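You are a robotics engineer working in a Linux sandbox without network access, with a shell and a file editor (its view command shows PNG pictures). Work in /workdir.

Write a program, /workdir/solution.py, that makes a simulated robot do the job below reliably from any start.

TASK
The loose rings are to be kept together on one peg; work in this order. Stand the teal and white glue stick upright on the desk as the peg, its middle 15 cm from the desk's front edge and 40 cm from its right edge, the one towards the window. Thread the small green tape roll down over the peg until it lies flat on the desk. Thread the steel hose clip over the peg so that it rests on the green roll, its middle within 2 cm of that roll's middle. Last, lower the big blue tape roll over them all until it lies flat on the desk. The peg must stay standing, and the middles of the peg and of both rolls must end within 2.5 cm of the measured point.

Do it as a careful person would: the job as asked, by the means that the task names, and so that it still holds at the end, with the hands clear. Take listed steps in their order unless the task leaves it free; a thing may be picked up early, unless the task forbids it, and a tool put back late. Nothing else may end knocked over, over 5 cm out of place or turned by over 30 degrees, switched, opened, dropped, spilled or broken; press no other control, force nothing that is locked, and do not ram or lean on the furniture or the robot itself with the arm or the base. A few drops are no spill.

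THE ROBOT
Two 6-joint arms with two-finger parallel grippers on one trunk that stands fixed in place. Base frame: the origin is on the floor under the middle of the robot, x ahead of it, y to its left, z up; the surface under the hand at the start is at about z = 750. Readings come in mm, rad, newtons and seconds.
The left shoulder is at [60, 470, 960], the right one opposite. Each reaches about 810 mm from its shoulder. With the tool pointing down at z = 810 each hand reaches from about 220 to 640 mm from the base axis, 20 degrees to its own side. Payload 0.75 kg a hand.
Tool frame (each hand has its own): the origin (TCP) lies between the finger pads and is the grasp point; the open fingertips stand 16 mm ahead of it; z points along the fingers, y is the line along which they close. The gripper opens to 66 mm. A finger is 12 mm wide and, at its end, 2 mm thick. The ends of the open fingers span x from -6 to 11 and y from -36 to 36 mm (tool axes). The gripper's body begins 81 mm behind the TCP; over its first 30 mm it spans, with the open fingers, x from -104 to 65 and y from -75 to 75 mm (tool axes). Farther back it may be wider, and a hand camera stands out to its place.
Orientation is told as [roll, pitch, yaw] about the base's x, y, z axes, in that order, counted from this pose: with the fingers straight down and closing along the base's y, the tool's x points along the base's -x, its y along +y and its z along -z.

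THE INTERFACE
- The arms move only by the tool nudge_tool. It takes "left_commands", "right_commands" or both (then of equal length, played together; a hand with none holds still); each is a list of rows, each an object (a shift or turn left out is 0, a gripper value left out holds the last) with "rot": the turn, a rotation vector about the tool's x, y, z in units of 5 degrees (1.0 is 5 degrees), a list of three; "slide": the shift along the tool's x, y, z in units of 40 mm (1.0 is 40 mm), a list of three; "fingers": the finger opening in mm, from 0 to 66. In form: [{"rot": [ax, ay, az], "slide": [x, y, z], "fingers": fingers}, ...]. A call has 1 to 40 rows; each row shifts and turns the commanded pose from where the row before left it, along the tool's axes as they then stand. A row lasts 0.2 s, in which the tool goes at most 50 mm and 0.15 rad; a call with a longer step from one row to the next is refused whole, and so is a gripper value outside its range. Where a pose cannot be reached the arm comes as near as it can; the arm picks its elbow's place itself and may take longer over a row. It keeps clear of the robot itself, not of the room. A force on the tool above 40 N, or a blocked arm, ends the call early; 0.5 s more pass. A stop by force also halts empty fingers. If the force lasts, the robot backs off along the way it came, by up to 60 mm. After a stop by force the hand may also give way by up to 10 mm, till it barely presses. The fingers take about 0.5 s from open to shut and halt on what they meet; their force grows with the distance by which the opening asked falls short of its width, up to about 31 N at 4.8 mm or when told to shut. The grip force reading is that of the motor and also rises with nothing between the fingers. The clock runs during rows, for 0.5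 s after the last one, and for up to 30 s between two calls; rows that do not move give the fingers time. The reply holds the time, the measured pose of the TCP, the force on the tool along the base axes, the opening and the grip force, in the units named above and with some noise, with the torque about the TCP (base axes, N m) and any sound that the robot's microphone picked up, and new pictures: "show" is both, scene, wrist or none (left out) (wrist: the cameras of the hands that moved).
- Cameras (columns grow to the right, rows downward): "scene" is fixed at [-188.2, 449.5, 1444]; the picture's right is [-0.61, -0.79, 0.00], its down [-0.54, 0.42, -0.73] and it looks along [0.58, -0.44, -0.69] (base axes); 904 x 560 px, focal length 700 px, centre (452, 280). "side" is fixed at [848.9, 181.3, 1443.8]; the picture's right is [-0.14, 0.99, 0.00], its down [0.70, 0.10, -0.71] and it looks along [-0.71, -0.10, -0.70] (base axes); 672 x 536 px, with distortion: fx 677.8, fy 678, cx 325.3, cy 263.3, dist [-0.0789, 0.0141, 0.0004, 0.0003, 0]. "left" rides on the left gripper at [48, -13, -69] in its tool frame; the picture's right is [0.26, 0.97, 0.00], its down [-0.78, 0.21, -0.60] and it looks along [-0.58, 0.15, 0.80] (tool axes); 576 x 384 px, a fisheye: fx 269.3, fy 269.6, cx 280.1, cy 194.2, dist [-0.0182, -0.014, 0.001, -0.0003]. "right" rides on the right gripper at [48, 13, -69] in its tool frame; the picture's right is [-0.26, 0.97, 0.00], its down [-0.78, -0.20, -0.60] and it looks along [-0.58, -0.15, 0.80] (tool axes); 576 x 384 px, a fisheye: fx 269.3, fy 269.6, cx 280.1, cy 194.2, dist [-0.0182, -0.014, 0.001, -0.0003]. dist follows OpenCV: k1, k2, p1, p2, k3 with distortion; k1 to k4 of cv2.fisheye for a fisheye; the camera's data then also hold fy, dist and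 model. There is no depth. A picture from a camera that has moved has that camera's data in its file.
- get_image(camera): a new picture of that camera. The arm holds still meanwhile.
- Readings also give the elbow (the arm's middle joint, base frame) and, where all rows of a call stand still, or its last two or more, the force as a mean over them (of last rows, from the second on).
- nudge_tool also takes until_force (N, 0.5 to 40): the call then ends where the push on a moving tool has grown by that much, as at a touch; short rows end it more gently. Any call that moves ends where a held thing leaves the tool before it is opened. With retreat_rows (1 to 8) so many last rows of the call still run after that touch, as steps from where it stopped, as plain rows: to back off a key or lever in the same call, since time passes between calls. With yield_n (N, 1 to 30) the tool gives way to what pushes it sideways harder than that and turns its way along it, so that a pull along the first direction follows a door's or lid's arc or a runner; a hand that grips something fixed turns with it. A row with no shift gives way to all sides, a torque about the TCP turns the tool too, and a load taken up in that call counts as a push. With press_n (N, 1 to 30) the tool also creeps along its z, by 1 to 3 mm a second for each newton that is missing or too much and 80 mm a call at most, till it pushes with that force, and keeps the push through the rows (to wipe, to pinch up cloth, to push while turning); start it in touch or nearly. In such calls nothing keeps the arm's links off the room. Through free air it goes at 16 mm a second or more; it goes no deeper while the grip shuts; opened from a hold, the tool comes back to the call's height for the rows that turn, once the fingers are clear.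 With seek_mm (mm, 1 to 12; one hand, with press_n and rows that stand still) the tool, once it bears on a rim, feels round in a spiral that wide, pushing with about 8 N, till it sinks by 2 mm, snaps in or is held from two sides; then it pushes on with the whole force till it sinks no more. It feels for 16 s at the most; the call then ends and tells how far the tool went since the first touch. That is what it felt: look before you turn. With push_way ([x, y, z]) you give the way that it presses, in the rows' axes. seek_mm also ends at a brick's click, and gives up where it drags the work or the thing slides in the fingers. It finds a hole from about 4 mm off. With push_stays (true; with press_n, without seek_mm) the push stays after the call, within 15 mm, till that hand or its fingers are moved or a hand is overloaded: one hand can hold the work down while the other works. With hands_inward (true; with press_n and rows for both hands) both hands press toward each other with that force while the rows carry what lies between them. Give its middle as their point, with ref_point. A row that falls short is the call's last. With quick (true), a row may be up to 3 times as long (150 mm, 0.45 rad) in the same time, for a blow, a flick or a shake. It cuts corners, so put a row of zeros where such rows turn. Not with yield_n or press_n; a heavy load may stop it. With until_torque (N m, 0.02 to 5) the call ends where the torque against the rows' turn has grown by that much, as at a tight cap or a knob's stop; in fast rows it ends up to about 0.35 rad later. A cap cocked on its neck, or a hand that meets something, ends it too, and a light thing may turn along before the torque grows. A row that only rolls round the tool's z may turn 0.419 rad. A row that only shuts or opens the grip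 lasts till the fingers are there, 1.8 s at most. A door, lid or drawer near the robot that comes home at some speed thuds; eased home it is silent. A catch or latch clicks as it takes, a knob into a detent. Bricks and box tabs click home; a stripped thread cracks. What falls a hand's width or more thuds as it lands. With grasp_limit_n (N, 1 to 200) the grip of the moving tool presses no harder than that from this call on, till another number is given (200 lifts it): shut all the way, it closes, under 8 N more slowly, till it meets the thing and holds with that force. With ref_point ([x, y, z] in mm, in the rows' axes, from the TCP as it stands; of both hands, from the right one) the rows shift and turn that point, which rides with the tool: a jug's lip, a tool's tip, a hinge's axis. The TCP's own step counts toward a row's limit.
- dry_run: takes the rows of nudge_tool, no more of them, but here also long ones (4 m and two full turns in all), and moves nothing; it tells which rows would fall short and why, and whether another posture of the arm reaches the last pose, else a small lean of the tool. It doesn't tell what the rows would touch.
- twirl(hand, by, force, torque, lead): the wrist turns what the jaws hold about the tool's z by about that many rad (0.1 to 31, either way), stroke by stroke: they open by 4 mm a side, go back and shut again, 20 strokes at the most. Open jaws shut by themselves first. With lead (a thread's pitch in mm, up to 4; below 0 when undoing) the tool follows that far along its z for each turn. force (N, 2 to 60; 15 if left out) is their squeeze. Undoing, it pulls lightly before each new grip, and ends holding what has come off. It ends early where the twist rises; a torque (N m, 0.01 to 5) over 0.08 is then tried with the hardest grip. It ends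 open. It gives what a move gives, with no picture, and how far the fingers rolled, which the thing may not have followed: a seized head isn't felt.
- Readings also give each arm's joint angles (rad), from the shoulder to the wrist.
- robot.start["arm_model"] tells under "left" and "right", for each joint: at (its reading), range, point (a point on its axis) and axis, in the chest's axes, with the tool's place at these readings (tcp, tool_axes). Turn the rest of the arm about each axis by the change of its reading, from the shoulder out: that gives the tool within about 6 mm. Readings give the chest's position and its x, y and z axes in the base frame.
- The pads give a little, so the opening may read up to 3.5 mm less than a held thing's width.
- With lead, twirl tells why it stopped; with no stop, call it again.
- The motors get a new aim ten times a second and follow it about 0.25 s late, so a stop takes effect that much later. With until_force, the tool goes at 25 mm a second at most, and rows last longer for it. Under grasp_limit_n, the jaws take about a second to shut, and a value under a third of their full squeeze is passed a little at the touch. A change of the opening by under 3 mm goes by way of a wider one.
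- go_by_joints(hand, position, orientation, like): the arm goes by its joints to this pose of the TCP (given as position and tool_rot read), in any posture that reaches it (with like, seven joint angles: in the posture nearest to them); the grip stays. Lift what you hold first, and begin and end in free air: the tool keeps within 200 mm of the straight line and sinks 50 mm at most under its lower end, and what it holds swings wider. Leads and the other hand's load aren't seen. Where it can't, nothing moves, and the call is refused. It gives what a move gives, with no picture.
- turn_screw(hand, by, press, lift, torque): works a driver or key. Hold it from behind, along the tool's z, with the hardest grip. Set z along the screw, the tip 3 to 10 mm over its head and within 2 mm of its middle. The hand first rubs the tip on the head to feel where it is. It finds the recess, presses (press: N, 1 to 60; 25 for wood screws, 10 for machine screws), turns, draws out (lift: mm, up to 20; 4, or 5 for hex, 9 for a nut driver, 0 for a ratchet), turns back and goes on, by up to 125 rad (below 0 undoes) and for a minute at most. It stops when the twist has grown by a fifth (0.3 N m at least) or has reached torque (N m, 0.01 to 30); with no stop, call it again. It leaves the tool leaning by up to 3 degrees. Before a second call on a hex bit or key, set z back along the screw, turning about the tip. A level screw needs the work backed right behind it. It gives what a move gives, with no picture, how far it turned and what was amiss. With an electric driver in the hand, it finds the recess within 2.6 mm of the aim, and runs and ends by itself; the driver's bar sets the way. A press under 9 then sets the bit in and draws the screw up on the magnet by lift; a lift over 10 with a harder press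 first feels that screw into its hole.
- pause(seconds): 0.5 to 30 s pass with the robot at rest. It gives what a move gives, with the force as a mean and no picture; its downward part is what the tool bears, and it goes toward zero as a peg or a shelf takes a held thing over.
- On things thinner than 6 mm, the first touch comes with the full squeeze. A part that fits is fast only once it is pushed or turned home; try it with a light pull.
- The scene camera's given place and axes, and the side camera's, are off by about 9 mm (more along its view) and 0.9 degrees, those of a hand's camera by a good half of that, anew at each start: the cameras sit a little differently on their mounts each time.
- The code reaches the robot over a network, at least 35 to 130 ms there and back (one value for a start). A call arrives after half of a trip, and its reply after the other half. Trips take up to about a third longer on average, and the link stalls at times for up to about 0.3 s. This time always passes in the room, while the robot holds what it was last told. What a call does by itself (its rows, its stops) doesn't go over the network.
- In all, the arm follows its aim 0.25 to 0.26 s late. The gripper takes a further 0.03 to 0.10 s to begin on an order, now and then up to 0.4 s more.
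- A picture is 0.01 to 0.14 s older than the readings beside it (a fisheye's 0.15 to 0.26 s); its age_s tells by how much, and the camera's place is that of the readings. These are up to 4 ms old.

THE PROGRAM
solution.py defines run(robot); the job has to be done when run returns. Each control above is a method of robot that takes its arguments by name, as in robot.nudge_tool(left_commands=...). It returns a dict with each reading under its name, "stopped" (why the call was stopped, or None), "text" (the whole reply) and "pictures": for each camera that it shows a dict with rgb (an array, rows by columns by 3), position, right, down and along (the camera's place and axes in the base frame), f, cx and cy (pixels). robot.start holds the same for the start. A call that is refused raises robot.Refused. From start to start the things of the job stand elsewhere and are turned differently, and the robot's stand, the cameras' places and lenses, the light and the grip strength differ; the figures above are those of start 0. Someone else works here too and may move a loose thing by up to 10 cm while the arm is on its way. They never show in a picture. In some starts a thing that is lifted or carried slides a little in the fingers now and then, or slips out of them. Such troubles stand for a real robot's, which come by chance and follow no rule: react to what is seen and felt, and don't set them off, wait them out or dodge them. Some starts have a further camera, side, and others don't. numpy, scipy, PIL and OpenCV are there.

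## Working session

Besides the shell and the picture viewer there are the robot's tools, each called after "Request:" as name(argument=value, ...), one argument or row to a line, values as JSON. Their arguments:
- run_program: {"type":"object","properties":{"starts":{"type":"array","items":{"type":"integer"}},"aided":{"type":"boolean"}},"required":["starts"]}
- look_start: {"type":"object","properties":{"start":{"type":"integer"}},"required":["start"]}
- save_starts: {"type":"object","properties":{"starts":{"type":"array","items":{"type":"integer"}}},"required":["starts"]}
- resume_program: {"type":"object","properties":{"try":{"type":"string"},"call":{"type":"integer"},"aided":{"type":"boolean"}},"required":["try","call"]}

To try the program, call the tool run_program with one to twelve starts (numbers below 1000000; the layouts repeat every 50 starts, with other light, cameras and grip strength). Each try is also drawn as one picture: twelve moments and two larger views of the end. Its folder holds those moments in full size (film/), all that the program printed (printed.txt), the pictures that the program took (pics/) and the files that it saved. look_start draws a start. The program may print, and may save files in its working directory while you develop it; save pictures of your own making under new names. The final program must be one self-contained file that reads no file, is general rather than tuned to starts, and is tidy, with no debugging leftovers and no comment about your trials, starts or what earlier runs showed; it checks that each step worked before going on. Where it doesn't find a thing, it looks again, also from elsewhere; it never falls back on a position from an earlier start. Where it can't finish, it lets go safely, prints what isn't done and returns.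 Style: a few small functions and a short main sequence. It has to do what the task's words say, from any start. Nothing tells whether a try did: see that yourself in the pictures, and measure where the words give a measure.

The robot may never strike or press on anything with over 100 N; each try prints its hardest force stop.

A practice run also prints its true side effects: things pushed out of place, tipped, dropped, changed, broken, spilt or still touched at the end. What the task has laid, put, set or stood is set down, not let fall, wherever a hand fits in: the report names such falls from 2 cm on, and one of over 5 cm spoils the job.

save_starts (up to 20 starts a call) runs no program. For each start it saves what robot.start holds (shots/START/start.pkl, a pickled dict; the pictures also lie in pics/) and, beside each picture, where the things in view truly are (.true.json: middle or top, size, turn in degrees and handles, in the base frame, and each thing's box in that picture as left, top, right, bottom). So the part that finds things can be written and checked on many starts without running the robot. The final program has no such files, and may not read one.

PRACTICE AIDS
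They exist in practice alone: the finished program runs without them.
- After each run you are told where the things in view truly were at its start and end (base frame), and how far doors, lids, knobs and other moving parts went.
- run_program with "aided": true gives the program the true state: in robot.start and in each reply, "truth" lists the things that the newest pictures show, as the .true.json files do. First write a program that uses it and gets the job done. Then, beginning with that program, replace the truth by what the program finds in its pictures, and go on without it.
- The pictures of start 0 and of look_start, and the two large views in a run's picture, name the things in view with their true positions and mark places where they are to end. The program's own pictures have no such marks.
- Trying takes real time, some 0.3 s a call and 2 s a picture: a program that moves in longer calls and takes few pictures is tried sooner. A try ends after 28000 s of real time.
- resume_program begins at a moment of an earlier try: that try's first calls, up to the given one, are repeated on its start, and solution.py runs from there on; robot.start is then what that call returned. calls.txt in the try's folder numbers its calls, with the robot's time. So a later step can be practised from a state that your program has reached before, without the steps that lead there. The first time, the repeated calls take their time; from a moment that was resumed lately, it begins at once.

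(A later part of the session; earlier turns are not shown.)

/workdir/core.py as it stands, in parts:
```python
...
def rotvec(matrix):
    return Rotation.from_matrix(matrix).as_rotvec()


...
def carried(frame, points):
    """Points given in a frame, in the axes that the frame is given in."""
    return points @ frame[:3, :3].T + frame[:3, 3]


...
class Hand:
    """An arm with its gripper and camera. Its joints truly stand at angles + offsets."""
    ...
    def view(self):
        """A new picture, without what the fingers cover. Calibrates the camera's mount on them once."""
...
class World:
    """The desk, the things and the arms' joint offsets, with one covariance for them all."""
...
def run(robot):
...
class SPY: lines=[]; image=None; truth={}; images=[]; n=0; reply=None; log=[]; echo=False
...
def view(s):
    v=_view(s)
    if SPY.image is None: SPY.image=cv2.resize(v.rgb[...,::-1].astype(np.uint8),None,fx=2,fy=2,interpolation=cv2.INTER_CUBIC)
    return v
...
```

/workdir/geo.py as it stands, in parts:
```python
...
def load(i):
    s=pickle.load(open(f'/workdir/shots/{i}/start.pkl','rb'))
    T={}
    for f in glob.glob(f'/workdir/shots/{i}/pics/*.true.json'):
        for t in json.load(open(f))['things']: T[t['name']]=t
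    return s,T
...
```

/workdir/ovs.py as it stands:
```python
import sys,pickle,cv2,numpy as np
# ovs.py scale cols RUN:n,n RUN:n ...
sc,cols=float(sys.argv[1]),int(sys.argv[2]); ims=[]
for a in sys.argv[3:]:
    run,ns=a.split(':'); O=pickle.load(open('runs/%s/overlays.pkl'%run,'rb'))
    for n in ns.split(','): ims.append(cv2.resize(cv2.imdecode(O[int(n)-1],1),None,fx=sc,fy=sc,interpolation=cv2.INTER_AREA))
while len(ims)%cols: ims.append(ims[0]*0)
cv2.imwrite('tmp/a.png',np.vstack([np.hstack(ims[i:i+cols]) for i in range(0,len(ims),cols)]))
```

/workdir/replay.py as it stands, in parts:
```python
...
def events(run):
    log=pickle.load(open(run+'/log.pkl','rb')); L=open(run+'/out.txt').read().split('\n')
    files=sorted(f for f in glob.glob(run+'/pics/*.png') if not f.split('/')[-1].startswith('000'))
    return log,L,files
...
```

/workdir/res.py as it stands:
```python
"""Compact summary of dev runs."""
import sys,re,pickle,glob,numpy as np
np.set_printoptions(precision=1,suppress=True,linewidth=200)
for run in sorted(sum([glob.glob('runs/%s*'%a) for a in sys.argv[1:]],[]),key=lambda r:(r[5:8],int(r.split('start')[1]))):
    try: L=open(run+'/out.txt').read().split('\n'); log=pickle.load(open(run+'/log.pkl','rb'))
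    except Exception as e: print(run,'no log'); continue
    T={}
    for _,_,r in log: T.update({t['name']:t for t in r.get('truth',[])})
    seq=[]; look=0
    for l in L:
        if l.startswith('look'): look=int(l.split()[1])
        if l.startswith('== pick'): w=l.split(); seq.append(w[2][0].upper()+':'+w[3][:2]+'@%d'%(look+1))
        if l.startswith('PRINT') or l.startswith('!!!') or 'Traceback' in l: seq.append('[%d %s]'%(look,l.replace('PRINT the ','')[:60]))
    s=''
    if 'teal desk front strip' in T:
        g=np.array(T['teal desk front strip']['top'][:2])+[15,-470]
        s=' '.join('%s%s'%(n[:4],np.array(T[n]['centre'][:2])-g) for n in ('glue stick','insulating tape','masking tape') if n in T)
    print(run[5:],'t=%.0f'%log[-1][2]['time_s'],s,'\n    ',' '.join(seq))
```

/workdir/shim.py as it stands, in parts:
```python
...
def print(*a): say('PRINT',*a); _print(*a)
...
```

Request:
save_starts(
  starts=[50,51,52,53,54,55,56,57,58,59,60,61,62,63,64,65,66,67,68,69],
)

```text
shots/50: start.pkl, pics/000_scene.true.json, pics/000_right.true.json, pics/000_left.true.json, pics/000_side.true.json
shots/51: start.pkl, pics/000_scene.true.json, pics/000_right.true.json, pics/000_left.true.json, pics/000_side.true.json
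shots/52: start.pkl, pics/000_scene.true.json, pics/000_right.true.json, pics/000_left.true.json, pics/000_side.true.json
shots/53: start.pkl, pics/000_scene.true.json, pics/000_right.true.json, pics/000_left.true.json, pics/000_side.true.json
shots/54: start.pkl, pics/000_scene.true.json, pics/000_right.true.json, pics/000_left.true.json, pics/000_side.true.json
shots/55: start.pkl, pics/000_scene.true.json, pics/000_right.true.json, pics/000_left.true.json, pics/000_side.true.json
shots/56: start.pkl, pics/000_scene.true.json, pics/000_right.true.json, pics/000_left.true.json, pics/000_side.true.json
shots/57: start.pkl, pics/000_scene.true.json, pics/000_right.true.json, pics/000_left.true.json, pics/000_side.true.json
shots/58: start.pkl, pics/000_scene.true.json, pics/000_right.true.json, pics/000_left.true.json, pics/000_side.true.json
shots/59: start.pkl, pics/000_scene.true.json, pics/000_right.true.json, pics/000_left.true.json, pics/000_side.true.json
shots/60: start.pkl, pics/000_scene.true.json, pics/000_right.true.json, pics/000_left.true.json, pics/000_side.true.json
shots/61: start.pkl, pics/000_scene.true.json, pics/000_right.true.json, pics/000_left.true.json, pics/000_side.true.json
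shots/62: start.pkl, pics/000_scene.true.json, pics/000_right.true.json, pics/000_left.true.json, pics/000_side.true.json
shots/63: start.pkl, pics/000_scene.true.json, pics/000_right.true.json, pics/000_left.true.json, pics/000_side.true.json
shots/64: start.pkl, pics/000_scene.true.json, pics/000_right.true.json, pics/000_left.true.json, pics/000_side.true.json
shots/65: start.pkl, pics/000_scene.true.json, pics/000_right.true.json, pics/000_left.true.json, pics/000_side.true.json
shots/66: start.pkl, pics/000_scene.true.json, pics/000_right.true.json, pics/000_left.true.json, pics/000_side.true.json
shots/67: start.pkl, pics/000_scene.true.json, pics/000_right.true.json, pics/000_left.true.json, pics/000_side.true.json
shots/68: start.pkl, pics/000_scene.true.json, pics/000_right.true.json, pics/000_left.true.json, pics/000_side.true.json
shots/69: start.pkl, pics/000_scene.true.json, pics/000_right.true.json, pics/000_left.true.json, pics/000_side.true.json
```

Request:
save_starts(
  starts=[70,71,72,73,74,75,76,77,78,79,80,81,82,83,84,85,86,87,88,89],
)

```text
shots/70: start.pkl, pics/000_scene.true.json, pics/000_right.true.json, pics/000_left.true.json, pics/000_side.true.json
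shots/71: start.pkl, pics/000_scene.true.json, pics/000_right.true.json, pics/000_left.true.json, pics/000_side.true.json
shots/72: start.pkl, pics/000_scene.true.json, pics/000_right.true.json, pics/000_left.true.json, pics/000_side.true.json
shots/73: start.pkl, pics/000_scene.true.json, pics/000_right.true.json, pics/000_left.true.json, pics/000_side.true.json
shots/74: start.pkl, pics/000_scene.true.json, pics/000_right.true.json, pics/000_left.true.json, pics/000_side.true.json
shots/75: start.pkl, pics/000_scene.true.json, pics/000_right.true.json, pics/000_left.true.json, pics/000_side.true.json
shots/76: start.pkl, pics/000_scene.true.json, pics/000_right.true.json, pics/000_left.true.json, pics/000_side.true.json
shots/77: start.pkl, pics/000_scene.true.json, pics/000_right.true.json, pics/000_left.true.json, pics/000_side.true.json
shots/78: start.pkl, pics/000_scene.true.json, pics/000_right.true.json, pics/000_left.true.json, pics/000_side.true.json
shots/79: start.pkl, pics/000_scene.true.json, pics/000_right.true.json, pics/000_left.true.json, pics/000_side.true.json
shots/80: start.pkl, pics/000_scene.true.json, pics/000_right.true.json, pics/000_left.true.json, pics/000_side.true.json
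shots/81: start.pkl, pics/000_scene.true.json, pics/000_right.true.json, pics/000_left.true.json, pics/000_side.true.json
shots/82: start.pkl, pics/000_scene.true.json, pics/000_right.true.json, pics/000_left.true.json, pics/000_side.true.json
shots/83: start.pkl, pics/000_scene.true.json, pics/000_right.true.json, pics/000_left.true.json, pics/000_side.true.json
shots/84: start.pkl, pics/000_scene.true.json, pics/000_right.true.json, pics/000_left.true.json, pics/000_side.true.json
shots/85: start.pkl, pics/000_scene.true.json, pics/000_right.true.json, pics/000_left.true.json, pics/000_side.true.json
shots/86: start.pkl, pics/000_scene.true.json, pics/000_right.true.json, pics/000_left.true.json, pics/000_side.true.json
shots/87: start.pkl, pics/000_scene.true.json, pics/000_right.true.json, pics/000_left.true.json, pics/000_side.true.json
shots/88: start.pkl, pics/000_scene.true.json, pics/000_right.true.json, pics/000_left.true.json, pics/000_side.true.json
shots/89: start.pkl, pics/000_scene.true.json, pics/000_right.true.json, pics/000_left.true.json, pics/000_side.true.json
```

```bash
cd /workdir; cat > t_cams.py <<'EOF'
import cv2,numpy as np,glob,pickle,sys
from core import *
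class Rb:
    def nudge_tool(s,**k): return s.start
rows=[]
for s in sorted(int(d.split('/')[-1]) for d in glob.glob('shots/*')):
    rb=Rb(); rb.start=pickle.load(open('shots/%d/start.pkl'%s,'rb')); W=World(rb)
    for h in W.hands:
        SPY.lines=[]; v=h.view(); im=v.rgb; m=(im[...,2]>im[...,0]+60)&(im[...,1]>im[...,0]+40)&(im[...,2]>im[...,1]); c=np.median(im[m],0)
        g=im.mean(2); d=g-cv2.medianBlur(g,5); noise=np.median(abs(d[m]))*1.5
        e1=np.hypot(*np.gradient(cv2.GaussianBlur(g,(0,0),.5))); e2=np.hypot(*np.gradient(cv2.GaussianBlur(g,(0,0),2))); k=e2>np.percentile(e2,99); sharp=np.percentile(e1,99.5)/np.percentile(e2,99.5)
        match=float([l for l in SPY.lines if 'fit' in l][0].split('match')[1].split()[0])
        rows.append((s,h.side[0],c[1],c[2]/c[1],noise,sharp,match,np.linalg.norm(h.mount[:3,3]-[48,13 if h.side=='right' else -13,-69])))
pickle.dump(rows,open('tmp/cams.pkl','wb'))
for i,n in enumerate(['green','b/g','noise','sharp','match','mount'],2):
    R=sorted(rows,key=lambda r:r[i]); f=lambda R:' '.join('%d%s:%.2f'%(r[0],r[1],r[i]) for r in R); print(n,'low',f(R[:6]),'| med %.2f | high'%R[len(R)//2][i],f(R[-6:]))
EOF
python3 t_cams.py
```

```text
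green low 75l:81.00 83l:87.00 79l:88.00 81l:90.00 63l:94.00 67l:95.00 | med 128.00 | high 80r:163.00 17r:164.00 67r:170.00 70r:172.00 50r:183.00 33r:190.00
b/g low 36r:1.17 33r:1.18 34r:1.19 36l:1.20 34l:1.20 65l:1.20 | med 1.29 | high 26l:1.37 0l:1.38 80r:1.38 52l:1.39 55r:1.39 75l:1.41
noise low 0l:0.50 0r:0.50 1l:0.50 2l:0.50 4l:0.50 5l:0.50 | med 1.00 | high 19l:1.00 25l:1.00 50r:1.00 51l:1.00 82r:1.00 86l:1.00
sharp low 12l:1.63 33l:1.65 71l:1.68 53r:1.68 76l:1.70 64r:1.70 | med 2.06 | high 7l:2.54 38l:2.55 9r:2.55 6r:2.58 68r:2.60 34r:2.64
match low 71r:0.64 21r:0.69 39l:0.77 16r:0.81 51r:0.81 71l:0.81 | med 0.97 | high 73l:1.00 73r:1.00 80r:1.00 84r:1.00 85r:1.00 87r:1.00
mount low 38r:0.80 51l:0.89 21r:1.15 59r:1.16 71r:1.19 16r:1.47 | med 5.92 | high 20l:14.32 14l:14.44 79r:14.46 24r:14.94 73l:15.13 15r:17.14
```

Request:
run_program(
  starts=[32],
  aided=true,
)

```text
start 32: the program ran to its end; ended at 352 s after 232 calls; force stops 0; side effects: none; picture: runs/025_start32/film.png
truly, at the start (base frame, mm): glue stick middle [536.0, 25.0, 798.0], turned -47.0 degrees; teal desk front strip top [435.0, 400.0, 750.0], turned -90.0 degrees; insulating tape middle [356.0, -45.0, 759.0], turned -137.0 degrees; hose clip middle [521.0, -166.0, 756.0], turned -163.0 degrees; masking tape middle [499.0, 238.0, 762.0], turned 20.0 degrees; blue-spot cap middle [611.0, 83.0, 821.0], turned -90.0 degrees; mode dial middle [596.0, 181.0, 802.0], turned to 0.0 degrees (shut 0.0, open 60.0); green-spot cap middle [611.0, 11.0, 821.0], turned -40.0 degrees; blue-topped cylinder middle [611.0, 83.0, 789.0], turned -90.0 degrees; speed dial middle [596.0, 246.0, 802.0], turned to 90.0 degrees (shut 0.0, open 180.0); green-topped cylinder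 middle [611.0, 11.0, 789.0], turned -40.0 degrees; emergency stop button middle [658.0, 179.0, 819.0], slid to 0.0 (shut 0.0, open 6.0); rear belt selector middle [596.0, 312.0, 802.0], turned to 0.0 degrees (shut -45.0, open 45.0); yellow-spot cap middle [679.0, 83.0, 821.0], turned 10.0 degrees; pass bin middle [645.0, -105.0, 775.0], turned -90.0 degrees; orange-spot cap middle [679.0, 11.0, 821.0], turned 60.0 degrees
truly, at the end (base frame, mm): glue stick middle [453.0, -66.0, 798.0], turned -77.0 degrees; teal desk front strip top [435.0, 400.0, 750.0], turned -90.0 degrees; insulating tape middle [455.0, -66.0, 759.0], turned -128.0 degrees; hose clip middle [447.0, -69.0, 775.0], turned -88.0 degrees; masking tape middle [455.0, -64.0, 762.0], turned -86.0 degrees; front belt selector middle [596.0, 378.0, 802.0], turned to 0.0 degrees (shut -45.0, open 45.0); rear belt selector middle [596.0, 312.0, 802.0], turned to 0.0 degrees (shut -45.0, open 45.0); speed dial middle [596.0, 246.0, 802.0], turned to 90.0 degrees (shut 0.0, open 180.0); mode dial middle [596.0, 181.0, 802.0], turned to 0.0 degrees (shut 0.0, open 60.0); speed table note middle [619.0, 479.0, 751.0]; power switch middle [659.0, 390.0, 796.0], turned to 11.0 degrees (shut -11.0, open 11.0); jog button middle [659.0, 265.0, 794.0], slid to -0.0 (shut 0.0, open 3.0); reject bin middle [645.0, -235.0, 775.0], turned -90.0 degrees; reset button middle [659.0, 230.0, 794.0], slid to -0.0 (shut 0.0, open 3.0)
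truly, parts that move: mode dial turns from 0 (shut) to 60 (open) degrees: 0 at the start, 0 to 0 on the way, 0 at the end; speed dial turns from 0 (shut) to 180 (open) degrees: 90 at the start, 90 to 90 on the way, 90 at the end; emergency stop button slides from 0 (shut) to 6 (open) mm: 0 at the start, 0 to 0 on the way, 0 at the end; rear belt selector turns from -45 (shut) to 45 (open) degrees: 0 at the start, 0 to 0 on the way, 0 at the end; front belt selector turns from -45 (shut) to 45 (open) degrees: 0 at the start, 0 to 0 on the way, 0 at the end; power switch turns from -11 (shut) to 11 (open) degrees: 11 at the start, 11 to 11 on the way, 11 at the end; jog button slides from 0 (shut) to 3 (open) mm: -0 at the start, -0 to -0 on the way, -0 at the end; reset button slides from 0 (shut) to 3 (open) mm: -0 at the start, -0 to -0 on the way, -0 at the end
Trying again: the blue tape roll lies otherwise than planned.
The peg stands with all three rings on it.
```

```bash
cd /workdir; python3 res.py 023; head -14 runs/023_start32/out.txt | cut -c1-170; python3 ovs.py 0.5 3 023_start32:1,2,3
```

```text
head: cannot open 'runs/023_start32/out.txt' for reading: No such file or directory
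Traceback (most recent call last):
  File "/workdir/ovs.py", line 5, in <module>
    run,ns=a.split(':'); O=pickle.load(open('runs/%s/overlays.pkl'%run,'rb'))
                                       ~~~~^^^^^^^^^^^^^^^^^^^^^^^^^^^^^^^^^
FileNotFoundError: [Errno 2] No such file or directory: 'runs/023_start32/overlays.pkl'
```

View /workdir/tmp/a.png

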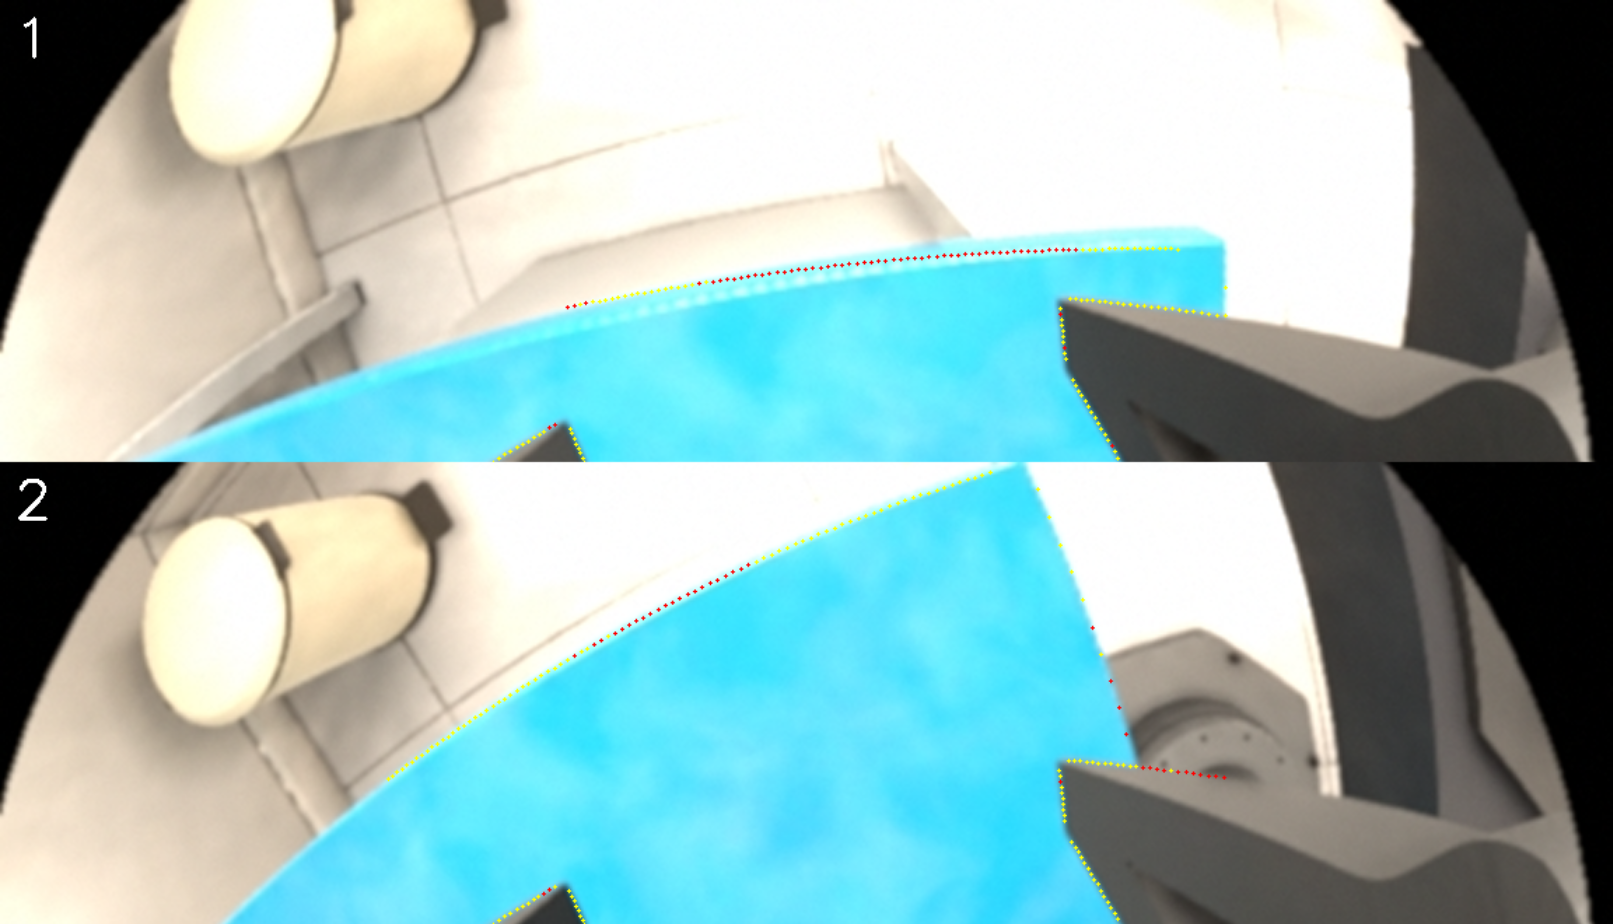

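```bash
cd /workdir; python3 res.py 025; head -14 runs/025_start32/out.txt | cut -c1-170; python3 ovs.py 0.5 3 025_start32:1,2,3
```

```text
025_start32 t=352 glue[3. 4.] insu[5. 4.] mask[5. 6.] 
     R:gl@6 R:gr@21 R:ho@38 L:bl@54 [57 PRINT Trying again: the blue tape roll lies otherwise than p] L:bl@58 R:bl@75 [91 PRINT The peg stands with all three rings on it.]
    glide left [300. 380. 980.] yaw -20 lean 0 err [-0.3 -0.2 -0.4] t=4
    glide right [ 300. -400.  920.] yaw 90 lean -25 err [-0.9  1.1  0.6] t=9
look 1 right [ 299.1 -398.9  920.6] ['desk']
    best finger 0.81 [-0.3  2.8 -1. ] 8788 0.7s
    fit finger vis 1.00 match 0.97 shift [-0.1  0.6 -0.6] [-0.3 -0.1  0.1]
    best desk   0.69 [ 308.9 -475.6  750. ] 2512 0.4s
    fit desk   vis 1.00 match 1.00 shift [-7.8  7.4 -0.6] [ 0.7 -1.  -2.9]
    seen desk err[ 1.6 -1.4 -0. ] | offsets [ 0.2  0.2  0.1 -0.7  0.2 -2.2]
    glide right [ 320. -400.  920.] yaw 60 lean -25 err [-1.8  0.2 -4.3] t=13
look 2 right [ 318.2 -399.8  915.7] []
    fit desk   vis 0.41 match 1.00 shift [-2.1  0.3  3.6] [-1.5  0.4  0.2]
    seen desk err[1.2 7.8 0. ] | offsets [ 0.2  0.1  0.1  0.5 -0.8 -2.5]
    glide right [ 413.1 -162.9  900. ] yaw 80 lean 0 err [ 1.6 -1.2 -1. ] t=17
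look 3 right [ 414.7 -164.1  899. ] ['blue ', 'green', 'glue ', 'hose ']
```

View /workdir/tmp/a.png

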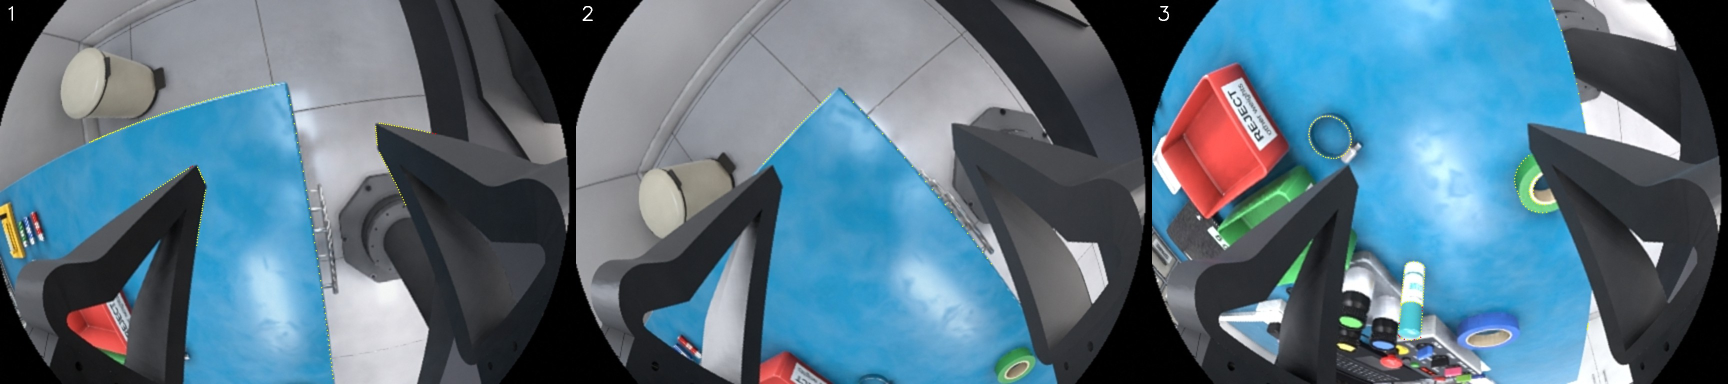

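```bash
cd /workdir; cat > t_mount.py <<'EOF'
from replay import *
def job(run):
    log,L,files=events(run); shots=[(k,r) for _,k,r in log if 'show' in k]; out={'left':[],'right':[]}
    for i,(k,r) in enumerate(shots):
        side=list(k)[0].split('_')[0]
        if r[side+'_grip_width']<64 or len(out[side])>=12: continue
        rb=Rb(); rb.start=log[0][2]; h=Hand(rb,side); r=dict(r); r['pictures']={side:dict(r['pictures'][side],rgb=cv2.imread(files[i])[...,::-1])}; rb.reply=r; SPY.lines=[]; h.view()
        m=float([l for l in SPY.lines if 'fit' in l][0].split('match')[1].split()[0])
        out[side].append((m,*carried(np.linalg.inv(h.mount),np.array([4,0,10.])),*np.degrees(rotvec(h.mount[:3,:3])),h.calibrated))
    s=run[5:]
    for side,A in out.items():
        if not A: continue
        A=np.array(A); med=np.median(A[A[:,-1]>0],0); d=np.linalg.norm((A-med)[:,1:4],axis=1)
        s+=' | %s '%side[0]+' '.join('%.0f:%.1f'%(a[0]*100,e) if a[-1] else '%.0f:-'%(a[0]*100) for a,e in zip(A[:6],d))
    return s
if __name__=='__main__':
    runs=sorted(sum([glob.glob('runs/%s*'%a) for a in sys.argv[1:]],[]))
    with Pool(2) as p:
        for l in p.imap(job,runs): print(l,flush=True)
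EOF
python3 t_mount.py 022 025 021_start2 016_start2
```

```text
016_start20 | l 100:0.0 94:0.0 98:0.0 100:0.1 | r 99:0.0 100:0.0 98:0.0 100:0.0 79:- 58:-
016_start21 | l 89:0.0 | r 98:0.1 100:0.1 98:0.1 96:0.0 99:0.1 94:0.0
016_start22 | l 98:0.0 71:- 87:0.0 94:0.0 96:0.0 100:0.0 | r 99:0.0 98:0.0 97:0.0 100:0.0 72:- 70:-
016_start23 | l 100:0.0 77:- 79:- 79:- 83:- 83:- | r 99:0.0 99:0.0 96:0.0 100:0.0 90:0.0 84:-
016_start24 | l 99:0.0 51:- 50:- 55:- 69:- 81:- | r 99:0.1 98:0.0 98:0.0 100:0.0 95:0.0 98:0.0
021_start26 | l 87:0.0 91:0.0 68:- 98:0.0 100:0.0 99:0.0 | r 100:0.0 98:0.0 97:0.0 99:0.0 62:- 64:-
021_start27 | l 94:0.0 95:0.0 76:- 65:- 68:- 76:- | r 99:0.0 98:0.0 90:0.0 100:0.0 93:0.1 92:0.0
021_start28 | l 100:0.0 | r 97:0.0 99:0.0 95:0.0 99:0.0 78:- 71:-
021_start29 | l 99:0.6 77:- 68:- 68:- 85:- 78:- | r 99:0.0 99:0.0 97:0.0 95:0.0 91:0.0 98:0.0
022_start33 | l 87:0.0 65:- 59:- 54:- 61:- 76:- | r 94:0.0 97:0.2 89:0.1 97:0.1 94:0.0 95:0.1
025_start32 | l 100:0.0 | r 97:0.1 93:0.0 96:0.0 100:0.1 89:0.0 85:-
```

```bash
cd /workdir; for f in p1_vision p2_arm p3_world p4_job; do cp $f.py old/${f}_025.py; done; cp final.py old/final_025.py
```

```text
(no output)
```

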